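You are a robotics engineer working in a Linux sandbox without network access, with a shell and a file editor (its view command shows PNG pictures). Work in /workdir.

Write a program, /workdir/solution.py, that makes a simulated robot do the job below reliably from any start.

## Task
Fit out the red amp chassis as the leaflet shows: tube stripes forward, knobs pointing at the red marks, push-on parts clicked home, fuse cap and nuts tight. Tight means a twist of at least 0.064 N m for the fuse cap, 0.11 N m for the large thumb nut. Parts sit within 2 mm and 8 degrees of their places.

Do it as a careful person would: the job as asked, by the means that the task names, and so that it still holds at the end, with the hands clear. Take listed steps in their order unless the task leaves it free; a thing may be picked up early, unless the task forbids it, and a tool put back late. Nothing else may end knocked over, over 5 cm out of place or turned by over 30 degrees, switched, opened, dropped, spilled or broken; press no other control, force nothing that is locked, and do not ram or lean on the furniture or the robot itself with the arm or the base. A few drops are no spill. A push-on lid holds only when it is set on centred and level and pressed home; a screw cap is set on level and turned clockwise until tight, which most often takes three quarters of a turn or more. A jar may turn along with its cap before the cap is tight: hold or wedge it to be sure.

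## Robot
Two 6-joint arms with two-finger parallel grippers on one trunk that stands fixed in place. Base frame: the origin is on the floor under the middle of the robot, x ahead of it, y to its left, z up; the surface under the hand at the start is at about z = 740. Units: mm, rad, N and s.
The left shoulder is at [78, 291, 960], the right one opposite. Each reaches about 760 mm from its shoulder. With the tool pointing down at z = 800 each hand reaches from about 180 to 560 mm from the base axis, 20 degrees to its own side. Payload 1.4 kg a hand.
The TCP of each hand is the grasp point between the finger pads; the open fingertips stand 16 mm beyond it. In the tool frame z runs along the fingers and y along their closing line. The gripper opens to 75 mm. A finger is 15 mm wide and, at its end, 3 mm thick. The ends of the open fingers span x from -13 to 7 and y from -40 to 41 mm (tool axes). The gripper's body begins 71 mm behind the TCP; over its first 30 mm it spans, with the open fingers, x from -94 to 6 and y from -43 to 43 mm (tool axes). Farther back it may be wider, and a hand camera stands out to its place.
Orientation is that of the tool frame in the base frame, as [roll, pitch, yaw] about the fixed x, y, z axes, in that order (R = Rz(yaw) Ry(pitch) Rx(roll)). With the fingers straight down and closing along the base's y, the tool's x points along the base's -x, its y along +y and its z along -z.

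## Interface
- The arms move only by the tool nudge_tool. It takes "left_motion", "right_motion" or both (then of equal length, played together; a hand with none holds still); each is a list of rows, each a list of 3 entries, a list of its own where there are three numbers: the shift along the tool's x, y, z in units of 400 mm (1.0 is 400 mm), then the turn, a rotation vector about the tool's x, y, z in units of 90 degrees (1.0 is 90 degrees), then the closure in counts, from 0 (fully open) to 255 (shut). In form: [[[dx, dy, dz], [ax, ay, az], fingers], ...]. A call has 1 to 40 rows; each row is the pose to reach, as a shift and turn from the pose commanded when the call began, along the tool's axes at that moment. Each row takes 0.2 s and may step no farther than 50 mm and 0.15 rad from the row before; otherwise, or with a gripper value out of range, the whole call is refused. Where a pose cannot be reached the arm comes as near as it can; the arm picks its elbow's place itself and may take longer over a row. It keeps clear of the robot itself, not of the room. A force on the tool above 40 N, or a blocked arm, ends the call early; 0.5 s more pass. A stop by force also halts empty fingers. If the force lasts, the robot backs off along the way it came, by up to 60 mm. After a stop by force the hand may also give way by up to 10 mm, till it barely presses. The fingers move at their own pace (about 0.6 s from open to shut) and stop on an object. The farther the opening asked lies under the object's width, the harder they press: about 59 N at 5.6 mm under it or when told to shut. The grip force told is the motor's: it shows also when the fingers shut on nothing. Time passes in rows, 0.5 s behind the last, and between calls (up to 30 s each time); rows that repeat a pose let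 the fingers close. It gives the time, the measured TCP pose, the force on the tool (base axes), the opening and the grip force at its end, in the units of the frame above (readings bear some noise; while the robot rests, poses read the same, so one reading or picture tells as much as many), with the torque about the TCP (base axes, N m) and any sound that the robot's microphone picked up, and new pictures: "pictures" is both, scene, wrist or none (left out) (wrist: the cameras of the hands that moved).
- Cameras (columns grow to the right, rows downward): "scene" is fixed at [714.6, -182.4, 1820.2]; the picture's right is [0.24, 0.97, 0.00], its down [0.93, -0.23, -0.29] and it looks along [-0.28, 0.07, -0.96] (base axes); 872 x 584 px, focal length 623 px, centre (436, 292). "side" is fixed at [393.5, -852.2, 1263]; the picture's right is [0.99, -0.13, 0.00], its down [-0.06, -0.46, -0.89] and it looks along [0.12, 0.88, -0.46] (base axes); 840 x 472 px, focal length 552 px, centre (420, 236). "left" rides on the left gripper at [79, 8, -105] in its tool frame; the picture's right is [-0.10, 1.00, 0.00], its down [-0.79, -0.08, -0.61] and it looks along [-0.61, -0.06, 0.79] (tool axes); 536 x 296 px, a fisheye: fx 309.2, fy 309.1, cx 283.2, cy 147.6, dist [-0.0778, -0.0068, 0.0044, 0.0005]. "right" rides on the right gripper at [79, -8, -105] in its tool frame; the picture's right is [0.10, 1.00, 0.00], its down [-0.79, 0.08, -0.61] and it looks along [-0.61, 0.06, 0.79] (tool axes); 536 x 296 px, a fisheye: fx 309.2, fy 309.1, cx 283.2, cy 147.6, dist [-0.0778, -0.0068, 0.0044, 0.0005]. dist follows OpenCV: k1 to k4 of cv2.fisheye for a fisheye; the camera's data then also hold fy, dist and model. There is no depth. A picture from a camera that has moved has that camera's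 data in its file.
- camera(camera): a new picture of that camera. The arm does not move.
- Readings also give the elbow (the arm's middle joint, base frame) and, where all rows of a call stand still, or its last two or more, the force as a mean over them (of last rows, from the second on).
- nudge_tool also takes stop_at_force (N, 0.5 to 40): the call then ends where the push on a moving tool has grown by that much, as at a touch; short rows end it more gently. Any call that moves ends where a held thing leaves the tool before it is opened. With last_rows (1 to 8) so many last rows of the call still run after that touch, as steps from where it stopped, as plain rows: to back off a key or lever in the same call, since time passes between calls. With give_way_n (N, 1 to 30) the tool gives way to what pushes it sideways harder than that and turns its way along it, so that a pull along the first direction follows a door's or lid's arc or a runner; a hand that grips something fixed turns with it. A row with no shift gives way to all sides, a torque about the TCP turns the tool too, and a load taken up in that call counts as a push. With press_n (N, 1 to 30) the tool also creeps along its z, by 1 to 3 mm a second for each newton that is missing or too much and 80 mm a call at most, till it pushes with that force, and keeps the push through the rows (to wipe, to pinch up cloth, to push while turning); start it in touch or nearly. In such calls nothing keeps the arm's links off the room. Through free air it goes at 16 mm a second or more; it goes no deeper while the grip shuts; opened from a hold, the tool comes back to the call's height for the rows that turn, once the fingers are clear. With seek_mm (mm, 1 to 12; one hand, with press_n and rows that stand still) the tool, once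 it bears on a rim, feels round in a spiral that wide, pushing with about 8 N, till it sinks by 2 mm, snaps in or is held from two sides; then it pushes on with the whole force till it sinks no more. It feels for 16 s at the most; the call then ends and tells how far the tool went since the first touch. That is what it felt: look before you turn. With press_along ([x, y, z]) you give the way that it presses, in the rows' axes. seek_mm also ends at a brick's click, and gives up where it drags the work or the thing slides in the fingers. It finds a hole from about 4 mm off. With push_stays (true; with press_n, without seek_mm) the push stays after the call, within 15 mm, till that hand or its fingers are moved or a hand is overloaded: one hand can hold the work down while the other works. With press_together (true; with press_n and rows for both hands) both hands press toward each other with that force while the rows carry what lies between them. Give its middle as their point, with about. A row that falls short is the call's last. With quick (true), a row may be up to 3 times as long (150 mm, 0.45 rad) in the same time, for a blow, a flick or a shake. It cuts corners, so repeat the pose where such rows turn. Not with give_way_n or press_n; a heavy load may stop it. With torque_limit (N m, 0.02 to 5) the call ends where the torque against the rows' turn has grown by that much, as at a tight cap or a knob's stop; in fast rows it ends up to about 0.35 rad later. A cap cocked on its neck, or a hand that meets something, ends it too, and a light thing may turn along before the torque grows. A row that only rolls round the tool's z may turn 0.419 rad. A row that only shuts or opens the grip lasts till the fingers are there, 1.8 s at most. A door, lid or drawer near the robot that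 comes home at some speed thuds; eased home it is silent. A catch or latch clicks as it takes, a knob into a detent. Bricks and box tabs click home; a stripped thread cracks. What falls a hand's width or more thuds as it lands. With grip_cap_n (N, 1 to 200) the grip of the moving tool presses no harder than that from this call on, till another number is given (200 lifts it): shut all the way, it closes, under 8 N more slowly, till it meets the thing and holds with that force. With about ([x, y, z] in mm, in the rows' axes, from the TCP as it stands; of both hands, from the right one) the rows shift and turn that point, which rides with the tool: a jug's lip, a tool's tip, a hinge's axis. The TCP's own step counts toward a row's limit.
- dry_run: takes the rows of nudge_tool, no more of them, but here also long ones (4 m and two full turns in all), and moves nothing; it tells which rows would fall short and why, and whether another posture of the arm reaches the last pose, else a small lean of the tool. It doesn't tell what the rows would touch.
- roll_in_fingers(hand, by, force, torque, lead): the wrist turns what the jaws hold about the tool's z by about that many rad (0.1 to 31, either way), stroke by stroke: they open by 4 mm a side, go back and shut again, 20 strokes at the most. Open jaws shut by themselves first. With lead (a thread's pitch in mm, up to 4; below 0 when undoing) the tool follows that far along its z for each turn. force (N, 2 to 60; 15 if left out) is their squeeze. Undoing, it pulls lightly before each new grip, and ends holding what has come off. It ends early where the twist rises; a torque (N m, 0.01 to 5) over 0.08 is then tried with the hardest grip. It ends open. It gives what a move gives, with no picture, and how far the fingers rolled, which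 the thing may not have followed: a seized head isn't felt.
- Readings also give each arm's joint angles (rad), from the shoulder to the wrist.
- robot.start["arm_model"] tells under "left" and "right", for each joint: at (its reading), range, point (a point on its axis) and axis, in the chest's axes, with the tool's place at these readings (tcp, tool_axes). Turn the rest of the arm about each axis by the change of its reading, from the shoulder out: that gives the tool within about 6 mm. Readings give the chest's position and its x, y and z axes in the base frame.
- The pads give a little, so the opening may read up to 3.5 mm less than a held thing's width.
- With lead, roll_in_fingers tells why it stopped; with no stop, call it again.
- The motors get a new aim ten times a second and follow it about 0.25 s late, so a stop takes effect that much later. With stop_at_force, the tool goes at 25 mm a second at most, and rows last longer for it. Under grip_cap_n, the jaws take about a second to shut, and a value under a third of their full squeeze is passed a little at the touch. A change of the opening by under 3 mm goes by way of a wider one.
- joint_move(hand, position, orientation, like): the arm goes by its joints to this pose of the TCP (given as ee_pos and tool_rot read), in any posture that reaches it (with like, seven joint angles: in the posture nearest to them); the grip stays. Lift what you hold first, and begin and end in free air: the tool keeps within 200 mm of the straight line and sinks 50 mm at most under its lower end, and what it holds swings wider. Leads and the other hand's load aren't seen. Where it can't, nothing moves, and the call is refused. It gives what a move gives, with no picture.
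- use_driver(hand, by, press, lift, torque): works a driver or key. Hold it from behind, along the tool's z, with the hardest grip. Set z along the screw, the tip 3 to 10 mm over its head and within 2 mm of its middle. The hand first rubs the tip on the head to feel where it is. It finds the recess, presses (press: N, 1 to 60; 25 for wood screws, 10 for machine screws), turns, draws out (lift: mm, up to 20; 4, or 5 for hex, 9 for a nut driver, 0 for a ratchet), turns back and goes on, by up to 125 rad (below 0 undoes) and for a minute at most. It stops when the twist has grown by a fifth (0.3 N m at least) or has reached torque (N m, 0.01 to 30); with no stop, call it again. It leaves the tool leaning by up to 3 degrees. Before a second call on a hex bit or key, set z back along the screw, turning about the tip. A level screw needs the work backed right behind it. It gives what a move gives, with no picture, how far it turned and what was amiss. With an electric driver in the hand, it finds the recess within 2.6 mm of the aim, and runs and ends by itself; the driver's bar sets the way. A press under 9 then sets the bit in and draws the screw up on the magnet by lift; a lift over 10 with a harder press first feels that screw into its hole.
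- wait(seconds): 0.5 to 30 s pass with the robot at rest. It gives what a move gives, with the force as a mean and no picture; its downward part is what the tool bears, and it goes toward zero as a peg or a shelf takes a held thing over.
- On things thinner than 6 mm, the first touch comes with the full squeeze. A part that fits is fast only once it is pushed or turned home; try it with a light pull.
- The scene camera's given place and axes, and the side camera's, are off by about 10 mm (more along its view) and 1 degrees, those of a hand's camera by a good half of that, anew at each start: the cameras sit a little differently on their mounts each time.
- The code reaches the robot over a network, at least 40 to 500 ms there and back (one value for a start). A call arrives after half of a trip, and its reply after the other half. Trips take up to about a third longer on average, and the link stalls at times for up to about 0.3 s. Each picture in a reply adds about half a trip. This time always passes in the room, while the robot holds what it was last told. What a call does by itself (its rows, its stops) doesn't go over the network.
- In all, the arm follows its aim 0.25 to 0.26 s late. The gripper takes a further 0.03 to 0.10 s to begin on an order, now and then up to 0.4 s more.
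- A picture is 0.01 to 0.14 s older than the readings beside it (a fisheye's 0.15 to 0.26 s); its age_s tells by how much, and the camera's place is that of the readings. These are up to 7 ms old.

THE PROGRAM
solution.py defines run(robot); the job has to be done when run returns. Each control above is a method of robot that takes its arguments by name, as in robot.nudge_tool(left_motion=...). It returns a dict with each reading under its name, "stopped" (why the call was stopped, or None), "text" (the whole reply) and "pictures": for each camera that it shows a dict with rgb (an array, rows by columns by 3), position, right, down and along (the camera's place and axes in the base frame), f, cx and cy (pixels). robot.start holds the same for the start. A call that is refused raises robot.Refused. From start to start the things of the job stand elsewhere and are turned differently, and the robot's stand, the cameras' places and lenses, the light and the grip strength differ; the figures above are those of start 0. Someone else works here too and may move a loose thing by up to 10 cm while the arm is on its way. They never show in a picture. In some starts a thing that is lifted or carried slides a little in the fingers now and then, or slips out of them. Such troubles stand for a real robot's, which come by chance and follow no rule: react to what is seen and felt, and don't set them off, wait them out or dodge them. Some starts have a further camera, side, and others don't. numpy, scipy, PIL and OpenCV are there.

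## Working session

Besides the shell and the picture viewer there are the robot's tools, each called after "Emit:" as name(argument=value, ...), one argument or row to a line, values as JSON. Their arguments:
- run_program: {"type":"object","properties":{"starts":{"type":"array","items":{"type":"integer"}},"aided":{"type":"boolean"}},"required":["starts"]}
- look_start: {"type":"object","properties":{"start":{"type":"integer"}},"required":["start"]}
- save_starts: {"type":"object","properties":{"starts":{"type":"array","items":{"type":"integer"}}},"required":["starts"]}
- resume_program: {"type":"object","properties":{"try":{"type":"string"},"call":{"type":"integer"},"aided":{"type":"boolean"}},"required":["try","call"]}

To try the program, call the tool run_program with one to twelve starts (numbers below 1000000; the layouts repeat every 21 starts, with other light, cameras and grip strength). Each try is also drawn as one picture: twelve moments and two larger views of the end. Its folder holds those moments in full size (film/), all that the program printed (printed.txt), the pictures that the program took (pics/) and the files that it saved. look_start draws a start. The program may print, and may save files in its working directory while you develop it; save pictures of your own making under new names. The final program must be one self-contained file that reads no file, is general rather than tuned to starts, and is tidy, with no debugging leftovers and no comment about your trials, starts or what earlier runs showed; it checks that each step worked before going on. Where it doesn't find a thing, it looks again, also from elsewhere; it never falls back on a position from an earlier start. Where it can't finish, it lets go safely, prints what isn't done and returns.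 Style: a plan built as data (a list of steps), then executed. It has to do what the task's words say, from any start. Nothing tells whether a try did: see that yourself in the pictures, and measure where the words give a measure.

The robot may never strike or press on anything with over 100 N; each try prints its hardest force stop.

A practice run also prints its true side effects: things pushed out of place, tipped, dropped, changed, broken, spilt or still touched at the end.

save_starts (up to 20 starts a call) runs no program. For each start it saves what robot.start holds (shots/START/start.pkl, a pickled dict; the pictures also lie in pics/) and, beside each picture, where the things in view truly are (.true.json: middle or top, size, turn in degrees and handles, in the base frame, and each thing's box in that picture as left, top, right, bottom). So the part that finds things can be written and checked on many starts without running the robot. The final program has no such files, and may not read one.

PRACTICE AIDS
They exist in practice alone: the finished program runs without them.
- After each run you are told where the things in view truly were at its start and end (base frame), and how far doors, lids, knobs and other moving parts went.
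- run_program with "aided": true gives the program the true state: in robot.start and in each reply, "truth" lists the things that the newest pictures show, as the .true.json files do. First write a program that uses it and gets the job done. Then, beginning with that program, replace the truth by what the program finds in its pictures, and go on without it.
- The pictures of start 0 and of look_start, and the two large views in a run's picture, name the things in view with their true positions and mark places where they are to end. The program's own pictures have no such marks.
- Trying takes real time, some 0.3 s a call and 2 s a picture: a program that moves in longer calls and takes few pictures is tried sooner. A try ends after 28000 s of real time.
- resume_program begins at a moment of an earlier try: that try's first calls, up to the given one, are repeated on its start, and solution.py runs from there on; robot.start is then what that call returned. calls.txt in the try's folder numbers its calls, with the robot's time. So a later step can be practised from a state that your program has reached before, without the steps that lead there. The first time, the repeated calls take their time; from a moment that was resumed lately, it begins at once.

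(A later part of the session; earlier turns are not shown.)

```bash
cd /workdir && cat src/p7_finding.py
```

```text
# ---------------------------------------------------------------- finding the parts

COARSE, FINE = 0, 1
WOOD_OVER_BOARD = np.float32([.54, .39, .11])
TINT_BINS = np.array([(-1.8, .15, 22), (-1.5, .05, 52), (-.5, .07, 38)])
BENCH = (-256, 256), (-544, 544)
TILE, CELL = 32, 4
SCALE = 1.1


def solid_corners(solid):
    x, y, z, half_x, half_y, radius, half_z = solid
    rim = radius * spokes(10)[:, :2] if radius else grid(np.linspace(-half_x, half_x, 4), np.linspace(-half_y, half_y, 4))
    return np.vstack([np.c_[rim, np.full(len(rim), way * half_z)] for way in (-1, 1)]) + (x, y, z)


def footprint(picture, bodies, margin=1, above=-np.inf):
    """The pixels that some bodies cover, or those of their solids that reach above a height."""
    mask = np.zeros(picture.rgb.shape[:2], np.uint8)
    for body in bodies:
        seen = inverse(picture.pose) @ body.pose
        for solid in body.shape.solids:
            if body.pose[Z, 3] + solid[2] + solid[6] < above:
                continue
            corners = carry(seen, solid_corners(solid))
            corners = corners[corners[:, Z] > 10]
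            if len(corners) > 2:
                cv2.fillConvexPoly(mask, cv2.convexHull(np.round(picture.project(corners)).astype(np.int32)), 1)
    return cv2.dilate(mask, np.ones((2 * margin + 1,) * 2, np.uint8)) > 0


class Scan:
    """For every pixel of a picture, how much it speaks for an edge in each of 8 directions and for each material."""

    def __init__(self, picture, world, known=(), focus=None):
        """Known parts and the fixtures do not count; with a focus, only where they stand before that place."""
        if focus is not None:
            picture = picture.shrunk(min(1, SCALE * length(focus - picture.pose[:3, 3]) / picture.focal))
        self.picture, self.fixtures = picture, Solids([world.board, world.chassis])
        height, width = picture.rgb.shape[:2]
        rough = grid(np.arange(-1, height / 4 + 1), np.arange(-1, width / 4 + 1))[:, ::-1] * 4 + 1.5

        def enlarged(values):
            values = values.reshape(-1, int(np.ceil(width / 4)) + 2, values.shape[-1]).astype(np.float32)
            return cv2.resize(values, None, fx=4, fy=4)[4:height + 4, 4:width + 4]

        floor = enlarged(picture.hits(rough, BOARD))
        board = on_board(floor)
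        wood = ~board & (np.abs(floor[..., X]) < 250) & (np.abs(floor[..., Y]) < 600)
        unknown = (picture.covered == 0) & ~footprint(picture, [world.chassis, *world.others, *known], 2)
        backdrop, unknown = footprint(picture, [world.board]), unknown & ~footprint(picture, [world.board], above=800)
        tints = self.tints(board & unknown & ~backdrop, wood & unknown & ~backdrop)
        materials = self.material_layers(tints, board & unknown & ~backdrop, board)
        if focus is not None:
            eye = picture.pose[:3, 3]
            points = eye + picture.rays(rough) * (length(focus - eye) - 10)
            unknown = (picture.covered == 0) & (enlarged(Solids([world.chassis, *world.others, *known]).block(points, eye)[:, None]) < .1)
            unknown &= ~footprint(picture, [part for part in known if length(part.middle - focus) < 60], 2)
        wooden = (tints[..., 1] > .22) & (tints[..., 2] > .3)
        unknown &= ~(footprint(picture, [world.board], 2) & (cv2.dilate(np.uint8(wooden), np.ones((3, 3))) > 0))
        leads = (tints[..., 1] > 1) | (tints[..., 1:] < -.2).all(-1)
        unknown &= ~(wood & (cv2.dilate(np.uint8(leads), np.ones((5, 5))) > 0))
        layers = self.edge_layers(unknown) + materials
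        disc = cv2.getStructuringElement(cv2.MORPH_ELLIPSE, (5, 5) if picture.fisheye else (3, 3))
        self.maps = np.zeros((2, len(layers), height, width), np.int8)
        for k, layer in enumerate(layers):
            for level, spreaded in ((COARSE, cv2.dilate(layer, disc) if k < 8 else layer), (FINE, layer)):
                chance = .12 + cv2.blur(spreaded, (21, 21)) if k < 8 else 0
                self.maps[level, k] = np.clip(spreaded - chance, -1, 1) * 100
        seam = cv2.morphologyEx(np.uint8(board | (floor[..., X] < TABLE_EDGE)), cv2.MORPH_GRADIENT, disc) > 0
        self.maps[:, :, seam] = np.minimum(self.maps[:, :, seam], 10)
        self.maps *= unknown

    def edge_layers(self, unknown):
        across, down = (cv2.Sobel(self.picture.sharp, -1, *order) / 8 for order in ((1, 0), (0, 1)))
        xx, yy, xy = (across * across).sum(-1), (down * down).sum(-1), (across * down).sum(-1)
        strength = np.sqrt(xx + yy)
        noise = np.percentile(strength[unknown], 30) if unknown.any() else 1
        ridge = (strength / (cv2.dilate(strength, np.ones((3, 3))) + .008 + noise)) ** 2
        doubled = np.arctan2(-2 * xy, yy - xx)
        return [(ridge * np.maximum(np.cos(doubled - np.float32(k * np.pi / 4)), 0) ** 2).astype(np.float32) for k in range(8)]

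    def tints(self, board, wood):
        floor = np.vstack([self.picture.sharp[board], self.picture.sharp[wood] - WOOD_OVER_BOARD, tone([COLOURS["board"]])])
        red, green, blue = np.moveaxis(self.picture.sharp - np.median(floor, 0), -1, 0)
        return np.stack([(red + green + blue) / 3, red - green, green - blue], -1)

    def material_layers(self, tints, board, over_board):
        first, step, count = TINT_BINS.T
        shape = tuple(count.astype(int))
        bins = np.ravel_multi_index(np.moveaxis(((tints - first) / step).astype(int), -1, 0), shape, mode="clip")
        usual = [gaussian_filter(np.bincount(bins[region], minlength=np.prod(shape)).reshape(shape) / (region.sum() + 1), .8)
                 for region in (board, ~over_board & (self.picture.covered == 0))]
        usual = np.reshape(usual, (2, -1)) + 1e-5
        centres, layers = (grid(*map(np.arange, shape)) + .5) * step + first, []
        for mean, deviation in MATERIALS.values():
            likely = np.exp(-(((centres - mean) / deviation) ** 2).sum(-1) / 2) * np.prod(step / deviation) / 15.75
            layers.append((np.minimum(np.log(.35 + .65 * likely / usual), 2) / 2).astype(np.float32)[1 - over_board, bins])
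        light = self.picture.sharp.mean(-1)
        return layers + [np.minimum(2.6 * cv2.morphologyEx(light, cv2.MORPH_TOPHAT, np.ones((5, 5))) - .3, 1)]

    def explain(self, body):
        """Let the pixels of a body count no longer."""
        self.maps[:, :, footprint(self.picture, [body])] = 0

    def score(self, kind, poses, offsets, level):
        """The evidence for a kind of part at each pose, moved by each offset."""
        picture, count = self.picture, 56 + 90 * (kind is GUARD)
        middles = carry(poses, [kind.middle])
        local = carry(inverse(picture.pose), middles[:, 0])
        centres = picture.project(local)
        scores = np.zeros((len(poses), offsets.shape[-2]), np.float32)
        near = np.flatnonzero((np.abs(centres - picture.size / 2) < picture.size / 2 + 15).all(-1) & (local[:, Z] > 40)
                              & ((length(local) < 520) | (not picture.fisheye)))
        if not len(near):
            return scores
        seen = (inverse(picture.pose) @ poses[near]).astype(np.float32)
        points, directions, sizes, materials = kind.features(inverse(seen)[:, :3, 3])
        scale = np.minimum(picture.focal / length(local[near]), 1.6)[:, None]
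        weights = np.cumsum(sizes * np.where(materials == EDGE, scale / 4, scale ** 2 / 50) + 1e-6, 1)
        rows = np.arange(len(near))[:, None]
        chosen = np.searchsorted((weights / weights[:, -1:] + rows).ravel(), (np.arange(count) + .5) / count + rows) - rows * len(materials)
        points, directions, materials = carry(seen, points[rows, chosen]), directions[rows, chosen], materials[chosen]
        pixels = picture.project(points)
        ahead = picture.project(points + directions @ np.swapaxes(seen[:, :3, :3], 1, 2)) - pixels
        layers = np.where(materials == EDGE, np.round(np.arctan2(ahead[..., 1], ahead[..., 0]) * 8 / np.pi).astype(int) % 8,
                          8 + materials)
        _, height, width = self.maps[level].shape
        index = (layers * height * width + np.round(pixels).astype(int) @ (1, width)).astype(np.int32)
        index[((pixels < 0) | (pixels > picture.size - 1)).any(-1)] = 2 ** 30
        moves = picture.pixels(middles[near] + np.broadcast_to(offsets, scores.shape + (3,))[near]) - centres[near, None]
        moves = (np.round(moves).astype(int) @ (1, width)).astype(np.int32)
        self.maps[level, -1, -1, -1] = 0
        values = self.maps[level].take(index[:, :, None] + moves[:, None], mode="clip")
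        scores[near] = values.sum(1, dtype=np.int16) * weights[:, -1:] / (100 * count)
        return scores


def total_score(scans, kind, poses, offsets=np.zeros((1, 3)), level=FINE):
    offsets = np.broadcast_to(offsets, (len(poses),) + offsets.shape[-2:])
    return np.vstack([sum(scan.score(kind, poses[k:k + 400], offsets[k:k + 400], level) for scan in scans)
                      for k in range(0, len(poses), 400)])


def attitudes(kind, leaning):
    """The ways in which a part may stand or lie, or a small one lean, with its middle at the origin."""
    poses = [framed(axes, (0, 0, 0)) for axes in Rotation.random(400, 0).as_matrix() if leaning and kind.extent < 35 and abs(axes[Z, Z]) < .98]
    for tilt in kind.tilts:
        if tilt % 180 == 0:
            headings, spins = [0], np.arange(0, 360, (5 if kind is GUARD else 20) if kind.block else 360)
        else:
            headings, spins = np.arange(0, 360, 15 if kind.height > 50 else 30), kind.rolls.get(tilt, [0])
        poses += [turn(Z, angle * DEG) @ turn(Y, tilt * DEG) @ turn(Z, spin * DEG) for angle in headings for spin in spins]
    return np.array(poses) @ shift(*-kind.middle)


def bench_tiles(centre=None, radius=None):
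    """The middles of the squares of the bench, or of those round a place."""
    tiles = grid(*(np.arange(low, high, TILE) + TILE / 2 for low, high in BENCH), [0])
    return tiles if centre is None else tiles[length(tiles[:, :2] - centre[:2]) < radius + TILE / 2]


def promise(scans, tiles):
    """For each material, how strongly the pictures agree on it somewhere over each square."""
    cells = tiles[:, None] + grid(*[np.arange(-14, 15, 4)] * 2, [8, 18, 30])
    cells[..., Z] += floor_under(cells)
    total = np.zeros((len(MATERIALS),) + cells.shape[:2], np.float32)
    for scan in scans:
        picture = scan.picture
        local = carry(inverse(picture.pose), cells)
        pixels = picture.project(local)
        seen = picture.shows(pixels) & (local[..., Z] > 40) & ((length(local) < 520) | (not picture.fisheye))
        columns, rows = np.round(pixels[seen]).astype(int).T
        for k, layer in enumerate(scan.maps[FINE, 8:-1]):
            total[k, seen] += cv2.blur(layer.astype(np.float32), (5, 5) if picture.fisheye else (3, 3))[rows, columns]
    return total.max(-1)


def polish(scans, kind, poses, rng):
    """Better poses near the given ones, and their scores. Only long parts and toppled knobs may lean."""
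    rows, tilts = np.arange(len(poses)), poses[:, Z, Z]
    level_ones = (np.abs(tilts) > .99) | (kind.height < 50 and kind is not KNOB)
    for level, swing, step in ((COARSE, 8, 2.5), (COARSE, 6, 1.5), (FINE, 4, 1.2), (FINE, 2.5, .8), (FINE, 1.5, .7)):
        turns = rng.normal(size=(len(poses), 12, 6)) * swing * DEG * (1, 1, 1, 0, 0, 0) * np.clip(60 / kind.extent, .3, 2)
        turns[:, 0] = turns[level_ones, :, :2] = 0
        middles = shift(*carry(poses, [kind.middle])[:, 0].T)[:, None]
        trials = put_down(kind, about(middles, twist(turns)) @ poses[:, None])
        offsets = grid(*[np.arange(-2, 3) * step] * 2, [0])
        scores = total_score(scans, kind, trials.reshape(-1, 4, 4), offsets, level).reshape(len(poses), 12, -1)
        scores = (scores - NEVER * (np.abs(trials[..., Z, Z] - tilts[:, None]) > .3)[..., None]).reshape(len(poses), -1)
        trial, offset = np.divmod(scores.argmax(1), len(offsets))
        poses = shift(*offsets[offset].T) @ trials[rows, trial]
    return poses, scores.max(1)


def plausibility(kind, poses, fixtures):
    """How much the evidence for each pose counts: less if it is toppled, and nothing inside a fixture."""
    inside = fixtures.distance(carry(poses, [kind.middle])[:, 0] - (0, 0, 4)) < -1
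    return np.where(upright(poses), 1, kind.toppled) * (in_holder(kind, poses) | ~inside)


def candidates(scans, kind, ways, tiles, seeds, rng, count):
    """The likeliest poses of a kind of part on some squares of the bench, and their scores."""
    tiles = tiles + np.outer(floor_under(tiles), (0, 0, 1))
    ways = shift(z=kind.holders[2] * (kind is GUARD) - carry(ways, kind.hull)[..., Z].min(1)) @ ways
    poses = (shift(*tiles.T)[:, None] @ ways).reshape(-1, 4, 4)
    offsets = np.zeros((len(tiles), 1, 3)) + grid(*[np.arange(-TILE / 2, TILE / 2, CELL) + CELL / 2] * 2, [0])
    offsets[..., Z] = floor_under(tiles[:, None] + offsets) - tiles[:, None, Z]
    offsets = np.repeat(offsets, len(ways), 0)
    scores = total_score(scans, kind, poses, offsets, COARSE)
    poses = shift(*offsets[np.arange(len(poses)), scores.argmax(1)].T) @ poses
    scores, middles, chosen = scores.max(1) * plausibility(kind, poses, scans[0].fixtures), carry(poses, [kind.middle])[:, 0], []
    for _ in range(count):
        best = scores.argmax()
        chosen.append(best)
        apart = length(middles - middles[best])
        alike = (poses[:, :3, Z] @ poses[best, :3, Z] > .7) & ((poses[:, :3, X] @ poses[best, :3, X] > .5) | (not kind.block))
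        scores[(apart < kind.height / 4 + 10) & alike] = -NEVER
        scores[apart < 25] *= .85
    seeds = [*seeds, put_down(kind, shift(*middles[chosen[0]]))]
    return polish(scans, kind, np.array([*poses[chosen], *seeds]), rng)


def find_parts(scans, wanted, tiles, guesses, leaning):
    """Explain the pictures by the wanted kinds of part, the clearest first; places where parts were guessed go first."""
    wanted, found, rng = list(wanted), [], np.random.default_rng(0)

    def merit(kind, poses, scores):
        places = np.array([guess.middle for guess in guesses if guess.shape is kind] + [(0, 0, 0)])
        apart = length(carry(poses, [kind.middle]) - places).min(1)
        return scores * plausibility(kind, poses, scans[0].fixtures) * (1 + .4 * np.exp(-(apart / 9) ** 2))

    for _ in range(4):
        pool, promises = {}, promise(scans, tiles)
        for kind in dict.fromkeys(wanted):
            order = np.argsort(-promises[kind.materials].max(0))[:int(6 + kind.extent // 15) * (1 + wanted.count(kind))]
            seeds = [guess.pose for guess in guesses if guess.shape is kind]
            seeds += [put_down(kind, shift(*place)) for place in kind.holders[0] if length(tiles[:, :2] - place).min() < TILE]
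            pool[kind] = candidates(scans, kind, attitudes(kind, leaning), tiles[order], seeds, rng, 4 + 3 * wanted.count(kind))
        fresh = {kind: scores.copy() for kind, (_, scores) in pool.items()}
        before = len(found)
        while pool:
            merits = {kind: merit(kind, *pool[kind]) for kind in pool}
            kind = max(merits, key=lambda kind: merits[kind].max())
            best = merits[kind].argmax()
            pose, score = pool[kind][0][best], pool[kind][1][best]
            if min(score, 2 * merits[kind][best]) < .6 * kind.least or score < .5 * fresh[kind][best]:
                del pool[kind]
                continue
            found.append(Part(kind, pose, None, score))
            wanted.remove(kind)
            for scan in scans:
                scan.explain(found[-1])
            pool = {kind: (poses, total_score(scans, kind, poses)[:, 0]) for kind, (poses, _) in pool.items() if kind in wanted}
        if not wanted or len(found) == before:
            break
    return found


def resting_spread(part, sway, slide, sink):
    """The covariance of a resting part's pose that may be off by sway degrees, by slide mm sideways and by sink mm in height."""
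    lean = .2 if abs(part.pose[Z, Z]) > .999 or levelled(part.shape, part.pose) is not part.pose else .7 * sway
    return recast(spread((lean, lean, sway), (slide, slide, sink)), inverse(part.pose) @ shift(*part.middle))


def best_near(scans, kind, pose, cov):
    """The pose that the scans speak for most, given an expected one and its covariance, and its score."""
    rng, root = np.random.default_rng(0), np.linalg.cholesky(cov)
    draws = np.vstack([np.zeros(6), rng.normal(size=(700, 6))])
    for level, scatter in (COARSE, .5), (COARSE, .3), (FINE, .15), (FINE, 0):
        poses = pose @ twist(draws @ root.T)
        scores = total_score(scans, kind, poses, level=level)[:, 0]
        order = np.argsort((draws ** 2).sum(1) * kind.least / 20 - scores)[:8]
        draws = np.vstack([draws[order], np.repeat(draws[order], 30, 0) + scatter * rng.normal(size=(240, 6))])
    return poses[order[0]], scores[order[0]]


def refine(part, pictures, world, cov):
    """Fit a part's pose to its edges, and read its marks."""
    part.cov, evidence = cov, 0
    for picture in map(copy.copy, pictures):
        picture.assume(picture.pose, picture.cov + spread(.05, .2))
        adjust(picture, [part], (4, 3, 2, 2), world.hidden)
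    for picture in map(copy.copy, pictures if len(part.odds) > 1 else []):
        picture.assume(picture.pose, spread(.05, .7))
        adjust(picture, [Body(part.shape, part.pose, spread(1e-3, 1e-2))], (3, 2, 2))
        evidence = evidence + mark_evidence(part, picture, world)
    part.weigh(evidence)


def mark_places(part, eyes):
    """For each variant, points on a tube's stripe or round a shield's hole and beside them, and how well each eye would see them."""
    kind, poses = part.shape, part.pose @ part.shape.variants
    if kind.hole:
        points, normal = np.array([(kind.hole + out) * spokes(12) + (0, 0, kind.height) for out in (-1.8, 1.8, 5)]), poses[:, :3, Z]
    else:
        low, high, radius = kind.stripe
        points = np.array([[(-radius * np.cos(angle), radius * np.sin(angle), z) for z in np.linspace(low + 2, high - 2, 12)]
                           for angle in np.array([0, -2.9, 2.9]) / radius])
        normal = -poses[:, :3, X]
    points = carry(poses[:, None], points)
    views = unit(eyes[..., None, :] - points[:, 0].mean(1))
    clarity = np.clip(((views * normal).sum(-1) - (.25 if kind.hole else .45)) / .3, 0, 1)
    return points, clarity * np.clip(views[..., Z] / .4, .3 if kind is PREAMP else 1, 1)


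def mark_evidence(part, picture, world):
    """For each variant of a part's pose, the log odds that the picture gives it."""
    eye = picture.pose[:3, 3]
    points, clarity = mark_places(part, eye)
    pixels = picture.pixels(points)
    seen = picture.shows(pixels).all(1) & (clarity > 0)[:, None]
    seen[seen] = ~world.hidden(points[:, 0][seen], eye, part)
    mark, beside, other = np.moveaxis(sample(picture.sharp, pixels).mean(-1), 1, 0)
    contrast = np.abs(mark - beside) - np.abs(other - beside) if part.shape.hole else mark - np.maximum(beside, other)
    contrast = np.sort(np.where(seen, contrast, np.inf), 1)[np.arange(len(seen)), seen.sum(1) // (2 if part.shape.hole else 4)]
    contrast = np.nan_to_num(contrast, posinf=0) / (.7 if part.shape in (POWER, RECTIFIER) else .2)
    lowest = -1.5 if part.shape.hole else -3
    return clarity * (seen.mean(1) > .4) * np.clip(lowest + (6 - lowest) * contrast, lowest, 6 + np.maximum(contrast, 0))
```

```bash
cd /workdir && cat src/p3_shapes.py
```

```text
# ---------------------------------------------------------------- shapes

TABLE, BOARD, DECK = 740., 749., 806.
TABLE_EDGE = -258
TUBE_ROW, PANEL_ROW = -10.2, -68.3
NOVAL_TOP, OCTAL_TOP = 817.7, 820.9
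NOVALS, OCTALS, SHAFTS, POSTS = (138., 90.), (8., -46., -103.), (110., 50., -10.), (50., -152.)
LAMP, FUSE_HOLDER = -75., -135.
BIG_RINGS, SMALL_RINGS = [(50, -235), (50, -310), (-25, -310)], [(30, 300), (30, 235)]
FUSE_STAND, JEWEL_RING, NUT_PINS = (-25, -235), (-100, -300), [(-160, -200), (-160, -260)]


def box(x0, x1, y0, y1, z0, z1):
    """A solid: its middle, its half sizes along x and y, a radius added to those, its half height."""
    return [(x0 + x1) / 2, (y0 + y1) / 2, (z0 + z1) / 2, abs(x1 - x0) / 2, abs(y1 - y0) / 2, 0, (z1 - z0) / 2]


def post(x, y, radius, z0, z1):
    return [x, y, (z0 + z1) / 2, 0, 0, radius, (z1 - z0) / 2]


@dataclass(eq=False)
class Fixture:
    """A shape whose edges are the same from every side."""
    samples: np.ndarray
    solids: list

    def outline(self, eye):
        return self.samples


def chassis_shape():
    parts = [straight((x, -160, DECK), (x, 160, DECK), (way, 0, 0), "cream", "red") for x, way in ((-94.3, 1), (-41.6, -1))]
    parts += [straight((-90, side * 165.2, DECK), (-46, side * 165.2, DECK), (0, -side, 0), "cream", "red", 4) for side in (1, -1)]
    parts += [circle((TUBE_ROW, y, OCTAL_TOP), 16.8, "white", "shade") for y in OCTALS[:2]]
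    parts += [circle((TUBE_ROW, y, NOVAL_TOP), 11.85, "white", "shade") for y in NOVALS]
    for y in OCTALS:
        parts.append(np.delete(circle((TUBE_ROW, y, OCTAL_TOP), 3.6, "black", "white", 8), 4, 0))
        parts += [edges((TUBE_ROW, y, OCTAL_TOP) + 8.73 * spokes(8, np.pi / 8), np.eye(3)[k], np.eye(3)[1 - k], "ink", "white", 1.2)
                  for k in (0, 1)]
    for y in OCTALS + NOVALS:
        parts.append(straight((-29.4, y, DECK), (-35.4, y, DECK), (0, 1, 0), "white", "red", 2, 1.6))
        parts.append(edges((-37.7 if y in OCTALS else -34.8, y, DECK), (0, 1, 0), (1, 0, 0), "white", "red"))
    for y in SHAFTS:
        out = turn(Z, np.r_[-5:0, 1:6] * 26.8 * DEG)[:, :3, X]
        parts.append(edges((PANEL_ROW, y, DECK) + 20 * out, out, np.cross([0, 0, 1], out), "ink", "cream", .4))
        parts += [straight((-42.9, y + side * 3.6, DECK), (-47.3, y + side * 1.1, DECK), (0, -side, 0), "mark", "cream", 2.5)
                  for side in (1, -1)]
    solids = [box(-95, 95, -170, 170, BOARD, DECK), box(36, 90, -147, -53, DECK, 872), box(40, 86, -38, 32, DECK, 858),
              post(66, 100, 18, DECK, 855), post(PANEL_ROW, LAMP, 8.5, DECK, 814.5),
              post(PANEL_ROW, FUSE_HOLDER, 9, DECK, 817), post(PANEL_ROW, FUSE_HOLDER, 6, DECK, 824)]
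    solids += [post(TUBE_ROW, y, 17, DECK, OCTAL_TOP) for y in OCTALS] + [post(TUBE_ROW, y, 12, DECK, NOVAL_TOP) for y in NOVALS]
    solids += [post(PANEL_ROW, y, 3, DECK, 820) for y in SHAFTS]
    solids += [post(TUBE_ROW, y, radius, DECK, top) for y in POSTS for radius, top in ((5, 920), (2.5, 933))]
    return Fixture(np.vstack(parts), solids)


def board_shape():
    parts = [straight((x, -355, BOARD), (x, 355, BOARD), (way, 0, 0), "board", "wood", 15) for x, way in ((-210, 1), (110, -1))]
    parts += [straight((-205, side * 360, BOARD), (105, side * 360, BOARD), (0, -side, 0), "board", "wood", 12) for side in (1, -1)]
    solids = [box(15, 290, -700, -470, TABLE, 850), box(15, 290, 490, 720, TABLE, 850),
              post(*FUSE_STAND, 8.5, BOARD, 761), post(*JEWEL_RING, 9, BOARD, 758)]
    solids += [post(*place, 2.5, BOARD, 754) for place in NUT_PINS]
    solids += [box(-197, -137, side * 51, side * 60, BOARD, 761) for side in (1, -1)]
    for places, outer, inner, top in ((BIG_RINGS, 18.9, 10, 765.9), (SMALL_RINGS, 13.8, 6.7, 759.6)):
        for place in places:
            parts += [circle((*place, top), inner, "hole", "ring", 12), circle((*place, top), outer, "ring", "bark", 12)]
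            solids.append(post(*place, outer, BOARD, top))
    return Fixture(np.vstack(parts), solids)


def easel_shape():
    """The leaflet on its stand, with the origin under the middle of its lower edge."""
    lean = shift(z=TABLE + 2) @ turn(Y, 29.5 * DEG)
    parts = []
    for corners, inside, outside, step in (([(208, 298), (208, 0), (-208, 0), (-208, 298)], "paper", "wood", 30),
                                           ([(-184, 36), (-184, 83), (-62, 83), (-62, 36)], "red", "paper", 12),
                                           ([(62, 70), (88, 38), (-22, 17), (-42, 58)], "red", "paper", 12),
                                           ([(184, 236), (192, 218), (112, 197), (102, 222)], "red", "paper", 12)):
        corners = carry(lean, [(0, y, up) for y, up in corners])
        parts += [straight(start, end, np.cross(unit(end - start), lean[:3, X]), inside, outside, step)
                  for start, end in zip(corners, corners[1:])]
    solids = [box(up * np.tan(29.5 * DEG) - 4, 190, -214, 214, TABLE + up, TABLE + up + 22) for up in range(0, 260, 22)]
    return Fixture(np.vstack(parts), solids)


# Mean and deviation of brightness against the floor, of redness and of yellowness, all as logarithms.
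MATERIALS = dict(black=((-1.15, .08, .1), (.33, .07, .1)), glass=((-.15, .06, .145), (.22, .04, .055)),
                 silver=((0, .13, .18), (.28, .06, .1)), brown=((-.6, .47, .45), (.25, .1, .12)),
                 green=((-.28, -.65, .65), (.25, .3, .18)), brass=((-.1, .25, .82), (.5, .08, .22)),
                 white=((.25, .08, .13), (.3, .05, .08)), moss=((-.5, -.24, .29), (.25, .08, .08)))
TELLING = dict(green=3.5, line=4)
EDGE = -1


def patches(points, normal, area, material):
    """Features that are pieces of a surface: place, normal, area, material."""
    points = np.atleast_2d(points)
    return np.column_stack([points, np.broadcast_to(normal, points.shape), np.full(len(points), area * TELLING.get(material, 1)),
                            np.full(len(points), [*MATERIALS, "line"].index(material))])


def creases(corners, step):
    """Features along a line through corners: place, tangent, length, EDGE."""
    pieces = []
    for start, end in zip(corners, corners[1:]):
        samples = straight(start, end, 0, step=step)
        pieces += [(*row[:6], length(np.subtract(end, start)) / len(samples), EDGE) for row in samples]
    return np.array(pieces)


@dataclass(eq=False)
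class Kind:
    """A kind of part: a turned profile and perhaps a straight-sided block."""
    name: str
    profile: list             # from the bottom: z, radius, material from there on
    rims: list                # z and radius of the circles that show as edges
    grips: list               # between which heights it may be held, its width there, at which spins (None: any)
    tilts: tuple              # the tilts at which it comes to rest; the second is the one to lay it down at
    depths: tuple             # how far beyond the TCP it may be held
    asides: tuple = (0,)      # how far from its axis it may be held
    block: tuple = None       # corners (anticlockwise), bottom, top, material
    lines: tuple = ()         # marks on the block's top: start, end, width, colour
    holes: tuple = ()         # in the block's top: y, radius
    stripe: tuple = None      # between which heights it runs, and at which radius
    rolls: dict = field(default_factory=dict)    # at which spins it rests at a tilt, if that matters
    holders: tuple = ([(9e3, 0)], 0, 0)    # their places, within which distance they hold it, how high over the board
    toppled: float = .95      # how much evidence for any pose but the upright one counts
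    squeeze: float = 45
    least: float = 8          # the score under which a find is not believed
    hole: float = 0           # the radius of the hole that tells its closed end from its open one

    def __post_init__(self):
        self.levels, self.radii = np.array([entry[:2] for entry in self.profile], float).T
        self.height, self.radius = self.levels[-1], self.radii.max()
        self.middle = np.array([0, 0, self.height / 2])
        self.keyed = bool(self.stripe or self.block)
        self.variants = turn(Z, np.arange(0, 360, 3 if self.stripe else 360) * DEG)
        if self.hole:
            self.variants = about(shift(*self.middle), turn(Y, (0, np.pi)))
        self.bore = np.interp(np.arange(-1, self.height + 1, .5) + .25, self.levels, self.radii, 0, 0).astype(np.float32)
        step = max(self.height / 24, 2)
        self.solids, wall, fixed = [], [], []
        for (z0, r0, material), (z1, r1, _) in zip(self.profile, self.profile[1:]):
            span = np.hypot(z1 - z0, r1 - r0)
            if z1 > z0 and r0 + r1:
                self.solids.append(post(0, 0, max(r0, r1), z0, z1))
                count = int(span / step) + 1
                wall += [(z0 + t * (z1 - z0), r0 + t * (r1 - r0), (z1 - z0) / span, (r0 - r1) / span, span / count)
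                         for t in (np.arange(count) + .5) / count if material != "pins"]
            if material in MATERIALS:
                count = int(span / step / 2) + 1
                for k, t in enumerate((np.arange(count) + .5) / count):
                    z, r = z0 + t * (z1 - z0), r0 + t * (r1 - r0)
                    out = spokes(int(np.pi * r / step) + 1, k)
                    fixed.append(patches(r * out + (0, 0, z), (out * (z1 - z0) + (0, 0, r0 - r1)) / span,
                                         2 * np.pi * r * span / count / len(out), material))
        for z, r in self.rims:
            rim = circle((0, 0, z), r, count=max(int(2 * np.pi * r / step), 10))
            fixed.append(np.c_[rim[:, :6], np.tile((2 * np.pi * r / len(rim), EDGE), (len(rim), 1))])
        self.wall = np.array(wall, np.float32).reshape(-1, 5)
        self.shoulders = np.zeros((0, 14), np.float32)
        for (z0, r0, _), (z, r, _), (z1, r1, _) in zip(self.profile, self.profile[1:], self.profile[2:]):
            if z0 < z < z1 and r0 > r > r1:
                rim = circle((0, 0, z), r, count=max(int(2 * np.pi * r / step), 10))
                normals = [-rim[:, INWARD] * rise + (0, 0, fall) for rise, fall in ((z - z0, r0 - r), (z1 - z, r - r1))]
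                rim = np.column_stack([rim[:, :6], np.tile((2 * np.pi * r / len(rim), EDGE), (len(rim), 1)), *normals])
                self.shoulders = np.vstack([self.shoulders, rim]).astype(np.float32)
        rings = {*zip(self.levels, self.radii), *map(tuple, self.wall[::2, :2])}
        self.hull = np.vstack([r * spokes(12 if r else 1) + (0, 0, z) for z, r in rings])
        self.marks = np.zeros((0, 13))
        self.fixed = np.vstack(fixed + (self.add_block() if self.block else [])).astype(np.float32)
        self.extent = np.ptp(self.hull, axis=0).max()
        self.materials = np.intersect1d(self.fixed[:, 7], range(len(MATERIALS))).astype(int)

    def add_block(self):
        corners, bottom, top, material = self.block
        ring = np.array(corners + corners[:1], float)
        step = max(np.ptp(ring, axis=0).max() / 40, 2.5)
        self.faces = unit(np.diff(ring, axis=0)[:, ::-1] * (1, -1))
        self.faces = np.c_[self.faces, (self.faces * ring[1:]).sum(1)].astype(np.float32)
        self.solids.append(box(ring[:, X].min(), ring[:, X].max(), ring[:, Y].min(), ring[:, Y].max(), bottom, top))
        rings = [np.c_[ring, np.full(len(ring), z)] for z in (bottom, top)]
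        self.hull = np.vstack([self.hull, *rings])
        features = [creases(line, step) for line in [*rings, *zip(rings[0][1:], rings[1][1:])]]
        for face, start, end in zip(self.faces, ring, ring[1:]):
            middles = straight((*start, (bottom + top) / 2), (*end, (bottom + top) / 2), 0, step=2 * step)[:, POINT]
            area = length(end - start) * (top - bottom) / len(middles)
            features += [patches(middles, (*face[:2], 0), area, material)] if material else []
        marks = [circle((0, y, top), radius, "black", "white", 8) for y, radius in self.holes]
        if self.holes:
            face = grid(np.linspace(-20, 20, 5), np.linspace(-110, 110, 23), [top])
            face = face[(np.abs(face[:, X]) > 17) | ((np.abs(face[:, Y]) > 85) & (face[:, X] != 0))]
            features += [patches(face[k::2], (0, 0, 1), 70, shine) for k, shine in enumerate(("white", "silver"))]
        for start, end, width, colour in self.lines:
            start, end = np.array((*start, top)), np.array((*end, top))
            marks.append(straight(start, end, np.cross((0, 0, 1), unit(end - start)), colour,
                                  "black" if colour == "white" else "white", 1.5 * step, width))
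            features += [] if self.holes else [patches(straight(start, end, 0, step=2)[:, POINT], (0, 0, 1), 8, "line")]
        self.marks = np.vstack([self.marks, *marks])
        return features

    def contains(self, x, y, z):
        """Which points lie clearly inside."""
        inside = np.hypot(x, y) < self.bore[np.clip(2 * z + 2, 0, len(self.bore) - 1).astype(int)] - .6
        if self.block:
            within = (z > self.block[1] + .3) & (z < self.block[2] - .3)
            for face in self.faces:
                within &= x * face[0] + y * face[1] < face[2] - .4
            inside |= within
        return inside

    def features(self, eyes):
        """What each eye sees of it: places, directions, sizes across the line of sight, materials."""
        eyes = eyes.astype(np.float32)[:, None]
        z, r, out, up, span = np.tile(self.wall, (2, 1)).T
        grazing = (r - up * (eyes[..., Z] - z) / out) / (length(eyes[..., :2]) + 1e-3)
        sides = np.repeat(np.float32([1, -1]), len(self.wall))
        angle = np.arctan2(eyes[..., Y], eyes[..., X]) + sides * np.arccos(np.clip(grazing, -1, 1))
        cos, sin = np.cos(angle), np.sin(angle)
        contour = np.stack(np.broadcast_arrays(r * cos, r * sin, z, -up * cos, -up * sin, out, span * (np.abs(grazing) < 1),
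                                               np.float32(EDGE)), -1)
        shoulders, views = np.tile(self.shoulders[:, :8], (len(eyes), 1, 1)), eyes - self.shoulders[:, POINT]
        shoulders[..., 6] *= (views * self.shoulders[:, 8:11]).sum(-1) * (views * self.shoulders[:, 11:]).sum(-1) < 0
        features = np.concatenate([contour, shoulders, np.broadcast_to(self.fixed, (len(eyes),) + self.fixed.shape)], 1)
        points, directions, materials = features[..., :3], features[..., 3:6], features[0, :, 7].astype(int)
        views = unit(eyes - points)
        facing = np.einsum("...k,...k", views, directions)
        sizes = features[..., 6] * np.where(materials == EDGE, np.sqrt(np.maximum(1 - facing ** 2, 0)), np.maximum(facing - .15, 0))
        for distance in (2.5, 7, 14, 25):
            sizes *= ~self.contains(*np.moveaxis(points + distance * views, -1, 0))
        return points, directions, sizes, materials

    def outline(self, eye):
        points, directions, sizes, materials = self.features(eye[None])
        chosen = (materials == EDGE) & (sizes[0] > .7)
        points, tangents = points[0, chosen], directions[0, chosen]
        samples = edges(points, tangents, unit(np.cross(tangents, eye - points)))
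        return np.vstack([samples, self.marks]) if eye[Z] > self.height + 10 else samples


OCTAL_PINS = [(0, 0, "pins"), (0, 9.5, "pins")]
PREAMP = Kind("preamp tube", [(0, 0, "pins"), (0, 6, "pins"), (7, 6, "glass"), (7, 9.5, "glass"), (9, 10.5, "glass"),
                              (44, 10.5, None), (49, 8.5, None), (53, 3, "pins"), (56, 0, None)],
              [(7.5, 10), (43, 10.5)], [((12, 44), 21, None)], (0, 90, 72), (2, 9), stripe=(14, 40, 10.6), holders=(SMALL_RINGS, 7, 3.2), least=6)
POWER = Kind("power tube", OCTAL_PINS + [(14.5, 9.5, "black"), (14.5, 16, "black"), (35, 16, None), (35, 14.3, "glass"), (72, 14.3, None),
                                         (79, 12, None), (84, 6, None), (85, 0, None)],
             [(14.5, 16), (35, 15.5), (71, 14.3)], [((37, 72), 28.6, None)], (0, 92, 74, 102), (-4, 5), stripe=(16, 33, 16.2), holders=(BIG_RINGS, 8, 2.4), least=13)
RECTIFIER = Kind("rectifier", OCTAL_PINS + [(14.5, 9.5, "brown"), (14.5, 16, "brown"), (35.5, 16, None), (35.5, 14.3, "glass"), (50, 17.3, "glass"),
                                            (61, 19.3, "glass"), (68, 19.5, "glass"), (77, 17.5, "glass"), (88, 12.8, None),
                                            (97, 12.8, None), (103, 8, None), (105, 0, None)],
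                 [(14.5, 16), (35.5, 15.5)], [((56, 74), 38.5, None)], (0, 87, 77, 100), (-8, 3), stripe=(16, 34, 16.2), holders=(BIG_RINGS, 8, 2.4), least=15)
SHIELD = Kind("shield", [(0, 0, None), (0, 13.5, "silver"), (66, 13.5, None), (66, 0, None)],
              [(0, 13.3), (66, 13.2), (66, 6)], [((24, 66), 27, None)], (0, 90), (-2, 7), least=9, hole=6)
KNOB = Kind("knob", [(0, 0, "black"), (0, 10.5, "black"), (9, 10.5, "black"), (10.5, 7, None), (10.5, 0, None), (20, 0, None)],
            [(0, 10.5)], [((3, 10), 21, (345, 0, 15, 165, 180, 195)), ((11, 20), 30, (75, 90, 105, 255, 270, 285))], (0, 100, 29, 180), (7, 10, 13),
            block=([(-13, -5.5), (2, -5.5), (17, -1.3), (17, 1.3), (2, 5.5), (-13, 5.5)], 11, 20, "black"),
            lines=[((0, 0), (16, 0), 1.8, "white")], rolls={100: (-110, -70, 70, 110, 180), 29: (0,)}, toppled=.85)
FUSE = Kind("fuse", [(0, 0, None), (0, 3.1, None), (6.5, 3.1, "white"), (25.5, 3.1, None), (32, 3.1, None), (32, 0, None)],
            [(0, 3.1), (32, 3.1)], [((20, 32), 6.2, None)], (0, 90), (8, 11, 14), holders=([FUSE_STAND], 6, 0), least=2)
JEWEL = Kind("jewel", [(0, 0, None), (0, 3.5, None), (7, 3.5, None), (7, 8.5, None), (14, 8.5, None), (14, 7, "green"),
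                       (17.5, 4.8, "green"), (19, 0, None)],
             [(0, 3.5), (7, 8.5), (14, 8.5), (14, 7)], [((7, 14), 17, None), ((10, 14), 17, None)], (0, 90, 49, 137, 180), (8, 11, 13), holders=([JEWEL_RING], 6, 0), toppled=.85, least=5)
CAP = Kind("fuse cap", [(0, 0, "black"), (0, 9.3, "black"), (23, 9.3, None), (23, 0, None)],
           [(0, 9.3), (23, 9.2)], [((6, 23), 18.6, None)], (0, 90), (4, 9), toppled=.7)
NUT = Kind("thumb nut", [(0, 0, "brass"), (0, 5.5, "brass"), (4, 5.5, "brass"), (4, 10, "brass"), (11, 10, "brass"),
                         (11, 3, None), (11, 0, None)],
           [(4, 10), (11, 9.8), (11, 2.5)], [((4, 11), 20, None)], (0, 90, 35, 180), (10, 11, 12), holders=(NUT_PINS, 6, 0), toppled=.65)
GUARD = Kind("guard", [(0, 0, None), (11, 0, None)], [], [((0, 11), 48, (90, 270))], (0,), (8, 11), (-85, -40, 0, 40, 85),
             block=([(-24, -114), (24, -114), (24, 114), (-24, 114)], 0, 11, None), holes=[(-101, 3), (101, 3)],
             lines=[((-15, y), (15, y), 3.6, "black") for y in range(-77, 78, 11)], holders=([(-167, 0)], 45, 12), squeeze=60, least=18)
BALL = [(35 - 25.5 * np.cos(angle), 25.5 * np.sin(angle), "moss") for angle in np.arange(60, 181, 20) * DEG]
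DISH = Kind("dish", [(0, 0, None), (22, 0, None)] + BALL, [], [], (0,), (),
            block=([(-32, -32), (32, -32), (32, 32), (-32, 32)], 0, 23, None))
```

```bash
cd /workdir && cat dev/xb.py dev/x12.py dev/s1.py; ls runs | tail -30; ls runs/017_start151 | head -30
```

```text
# ---- logging harness (practice only)
import os, pickle, time, sys, traceback, fcntl
np.set_printoptions(suppress=True, precision=1, linewidth=200)
NAMES={'small pre':PREAMP,'black power':POWER,'brown rect':RECTIFIER,'tube shield':SHIELD,'pointer':KNOB,'ceramic':FUSE,'green pilot':JEWEL,'fuse cap':CAP,'large thumb':NUT,'tube guard':GUARD}
def kind_of(name): return next((v for k,v in NAMES.items() if name.startswith(k)),None)
def startno(): return int(re.search(r'start(\d+)',os.getcwd()).group(1))
def tpose(t,c):
    k=kind_of(t['name']); return shift(*(np.array(t['centre'])-c))@turn(Z,(t['yaw']+90)*DEG)@turn(Y,t['tilt']*DEG*(t['tilt']>4))@shift(z=-k.height/2)
ROBOT=None; CAP_S=3600
class Overtime(BaseException): pass
def stack():
    f=sys._getframe(2); names=[]
    while f:
        n=f.f_code.co_name
        if n in('run','_run'): break
        if n not in('wrapper','call','<lambda>','<listcomp>','<genexpr>','send','take','picture'): names.append(n)
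        f=f.f_back
    return names[::-1]
def note(*a):
    R=ROBOT; R.trace.write('%4d %4.0fs '%(R.n,R.last['time_s'])+' '.join(('%.2f'%x if isinstance(x,(float,np.floating)) else str(x)) for x in a)+'\n'); R.trace.flush()
class Logged:
    """robot wrapper that keeps every picture with the readings and the truth"""
    def __init__(s,robot):
        global ROBOT; ROBOT=s
        s.r=robot; s.start=robot.start; s.Refused=robot.Refused; s.last=robot.start; s.truth=robot.start.get('truth') or []; s.n=0; s.entry=None; s.count=0
        g=[t for t in s.truth if t['name']=='tube guard']; s.c=np.r_[g[0]['centre'][:2],0]+(167,0,0) if g else np.zeros(3)
        s.trace=open('trace.txt','w'); s.file=open('log.pkl','wb'); s.calls=open('moves.txt','w')
    def __getattr__(s,name):
        def call(**k):
            if s.last['time_s']>CAP_S: raise Overtime()
            r=getattr(s.r,name)(**k); s.n+=1
            if name=='camera':
                s.flush(); s.truth=r.get('truth') or []; s.count+=1
                s.entry=dict(i=s.count-1,cam=k['camera'],tag='/'.join(stack()),pic=dict(r['pictures'][k['camera']]),n=s.n,c=s.c,read={a:b for a,b in s.last.items() if a not in('pictures','text','truth','arm_model')},truth=s.truth)
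            elif name!='dry_run':
                s.last=r; h='left' if 'left_motion' in k or k.get('hand')=='left' else 'right'; heard=re.findall(r'heard:[^\n]*',r['text'])
                s.calls.write('%d %.0f %s %s rows%d pos%s F%s T%s open%.1f grip%.0f %s %s\n'%(s.n,r['time_s'],h[0],'/'.join(stack()[-3:]),len(k.get(h+'_motion',[])),r[h+'_ee_pos'],r[h+'_ft_force'],r[h+'_wrist_torque'],r[h+'_opening'],r[h+'_finger_force'],heard or '',r['stopped'] or '')); s.calls.flush()
                if heard or r['stopped']: note('   !!','/'.join(stack()[-3:]),heard,r['stopped'] or '')
            return r
        return call
    def flush(s):
        if s.entry: pickle.dump(s.entry,s.file); s.file.flush(); s.entry=None
def told(pose,kind):
    m=carry(pose,[kind.middle])[0]; return '%s%s t%.0f y%.0f'%(kind.name,m,np.arccos(np.clip(pose[Z,Z],-1,1))/DEG,heading(pose,X if abs(pose[Z,Z])>.9 else Z)/DEG)
def versus(part):
    R=ROBOT; T=[t for t in R.truth if kind_of(t['name']) is part.shape]; s=told(part.pose,part.shape)+(' p%.2f/%.2f'%(part.within(22),part.within(5)) if len(part.odds)>1 else '')
    if not T: return s
    t=min(T,key=lambda t:length(np.array(t['centre'])-R.c-part.middle))
    return s+' | true-est %s t%.0f y%.0f'%(np.array(t['centre'])-R.c-part.middle,t['tilt'],wrapped((t['yaw']+90)*DEG)/DEG)
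def after(owner,name):
    def deco(f):
        old=getattr(owner,name) if owner else globals()[name]
        def wrapper(*a,**k):
            r=old(*a,**k)
            try: f(r,*a,**k)
            except Exception: note('LOGGER',traceback.format_exc())
            return r
        setattr(owner,name,wrapper) if owner else globals().__setitem__(name,wrapper)
    return deco
@after(Lookout,'look')
def _(p,s,arm):
    w=s.world; p.i=ROBOT.entry['i']; ROBOT.entry.update(M=p.pose,cov=p.cov,guess=p.guess,covered=np.packbits(p.covered),mount=arm.mount,held=arm.held,holding=arm.part and w.parts.index(arm.part),chassis=w.chassis.pose,easel=w.easel.pose,base=w.base,errors=arm.errors,
        parts=[(b.shape.name,b.pose,bool(b.fitted)) for b in w.parts]); d=untwist(inverse(p.guess)@p.pose); shifted=(arm.pose()-getattr(arm,'was',arm.pose()))[:3,3]
    note('  pic',p.i,arm.hand,'/'.join(ROBOT.entry['tag'].split('/')[-3:-1]),'moved %.1fdeg %.1fmm'%(length(d[:3])/DEG,length(d[3:])),'hand',shifted,'chassis',w.chassis.pose[:2,3],'%.1f'%(heading(w.chassis.pose)/DEG))
_picture=Arm.picture
def picture(arm): arm.was=arm.pose(); return _picture(arm)
Arm.picture=picture
@after(Lookout,'overview')
def _(p,s,*a,**k): ROBOT.entry.update(M=p.pose,cov=p.cov,chassis=s.world.chassis.pose); note('  pic',ROBOT.entry['i'],'overview')
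@after(Lookout,'sort_out')
def _(r,s,*a): note('sorted; missing',[k.name for k in s.missing()],'; '.join('%s %.0f'%(told(p.pose,p.shape),p.score) for p in s.world.parts if not p.fitted))
@after(Lookout,'inspect')
def _(r,s,part,*a): note('inspected',told(part.pose,part.shape),'->',r and versus(r)+' score %.0f'%r.score)
@after(None,'best_near')
def _(r,scans,kind,pose,cov): d=untwist(inverse(pose)@r[0]); note('    near',stack()[-2],kind.name,'score %.1f'%r[1],d[:3]/DEG,d[3:])
@after(None,'refine')
def _(r,part,*a): note('    refined',stack()[-2],versus(part))
def shown(m,arm): 
    return '%s cost %.1f final %s width %.0f'%(m.arm.hand,m.cost,m.final,m.width)+(' tool pitch %.0f'%(np.arccos(-(m.target@m.grasp)[Z,Z])/DEG)+' to '+str(m.target[:3,3])+' t%.0f'%(np.arccos(np.clip(m.target[Z,Z],-1,1))/DEG) if m.target is not None else ' FETCH')
@after(Planner,'plan_pick')
def _(m,s,part,goal): note('plan pick',shown(m,None),'grasp at',m.grasp[:3,3],'pick pitch %.0f'%(np.arccos(-(part.pose@m.grasp)[Z,Z])/DEG))
@after(Planner,'plan_carry')
def _(m,s,*a): note('plan carry',shown(m,None))
@after(Fitter,'hover')
def _(r,s,arm,*a): note('   held',versus(arm.part),'open %.1f'%arm.opening)
@after(Arm,'shut')
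def _(r,arm,f): stack()[-1]=='screw' or note('   shut %.0f N open %.1f'%(f,arm.opening))
@after(Arm,'settle')
def _(r,arm,pose,*a,**k): d=untwist(inverse(arm.pose())@pose); note('   settled',stack()[-1],'%.1fdeg'%(length(d[:3])/DEG),(pose-arm.pose())[:3,3])
@after(Fitter,'height')
def _(r,s,arm,step): note('   height',stack()[-1],float(r),'xy',(arm.pose()@arm.held-s.seat(step))[:2,3],'aim',(arm.pose_at(arm.aim)@arm.held-s.seat(step))[:3,3])
@after(Arm,'gauge')
def _(r,arm): note('   gauge',arm.hand,'friction',np.array2string(arm.friction/.9/DEG,precision=2),'bias',np.array2string(arm.bias/DEG,precision=2),'miss',(arm.pose_at(arm.aim)-arm.pose())[:3,3])
@after(Arm,'slide')
def _(r,arm,*a,**k): note('   slid',stack()[-1],(arm.pose_at(arm.aim)-arm.pose())[:3,3])
@after(Arm,'press')
def _(r,arm,rows,point,force):
    d=untwist(inverse(arm.pose())@arm.pose_at(arm.aim)); R=arm.reading
    note('   press',force,'origin',(arm.pose()@arm.held)[:3,3] if arm.part and len(rows)<3 else '','z %.1f'%arm.pose()[Z,3],'lag %.1f'%((arm.pose()[:3,:3]@d[:3])[Z]/DEG),'T %.3f'%R[arm.hand+'_wrist_torque'][Z],'open %.1f grip %.0f'%(arm.opening,R[arm.hand+'_finger_force']),'rows',len(rows))
def locked(f):
    def wrapper(*a,**k):
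        with open('/tmp/heavy%d.lock'%(startno()%2),'w') as lock:
            fcntl.flock(lock,fcntl.LOCK_EX); return f(*a,**k)
    return wrapper
Lookout.sort_out=locked(Lookout.sort_out)
_print=print
def print(*a): note('##',*a); _print(*a) if not str(a[0]).startswith('fitted') else None
def report(t0):
    import resource; ROBOT.flush(); _print('cpu %.0f s, %d pictures, %d calls, %.0f s, %d MB'%(time.process_time()-t0,ROBOT.count,ROBOT.n,ROBOT.last['time_s'],resource.getrusage(0).ru_maxrss/1000))
_run=run
def run(robot):
    t0=time.process_time()
    try: _run(Logged(robot))
    except Overtime: _print('OVERTIME')
    finally: report(t0)
# subsets of the plan, going on after failures
def run(robot):
    t0=time.process_time(); R=Logged(robot); F=Fitter(R,PLAN); F.plan=[PLAN[k] for k in SUBSETS.get(startno(),range(len(PLAN)))]; failed=[]
    try:
        F.begin()
        for _ in range(2*len(F.plan)):
          for step in F.undone()[:1]:
            note('==== step',PLAN.index(step),step.name)
            try: F.fit(step); note('fitted')
            except Exception as e:
                print('FAILED',step.name,repr(e)); note(traceback.format_exc()); F.plan.remove(step); failed.append(step)
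                try: F.finish()
                except Exception: note(traceback.format_exc())
        F.finish(); F.overview()
    except (Exception,Overtime) as e: print('ENDED',repr(e)); note(traceback.format_exc())
    finally: _print('not done',[PLAN.index(s) for s in failed+F.undone()]); report(t0)
SUBSETS={}
SUBSETS={147:[13,14],148:[13,15],151:[10,11,12],152:[10,11,12],155:[4,5,6],156:[0,1,2,3],157:[0,1,2,3],159:[0,1,2,3],160:[7,8,9],161:[4,5,9]}
014_start8
015_start105
015_start106
015_start107
015_start108
015_start111
015_start112
015_start123
015_start124
016_start126
016_start127
016_start130
016_start131
016_start134
016_start135
016_start136
016_start137
016_start138
016_start139
016_start140
016_start141
017_start147
017_start148
017_start151
017_start152
017_start155
017_start156
017_start157
017_start160
017_start161
calls.txt
film
film.png
log.pkl
moves.txt
pics
printed.txt
solution.py
trace.txt
```

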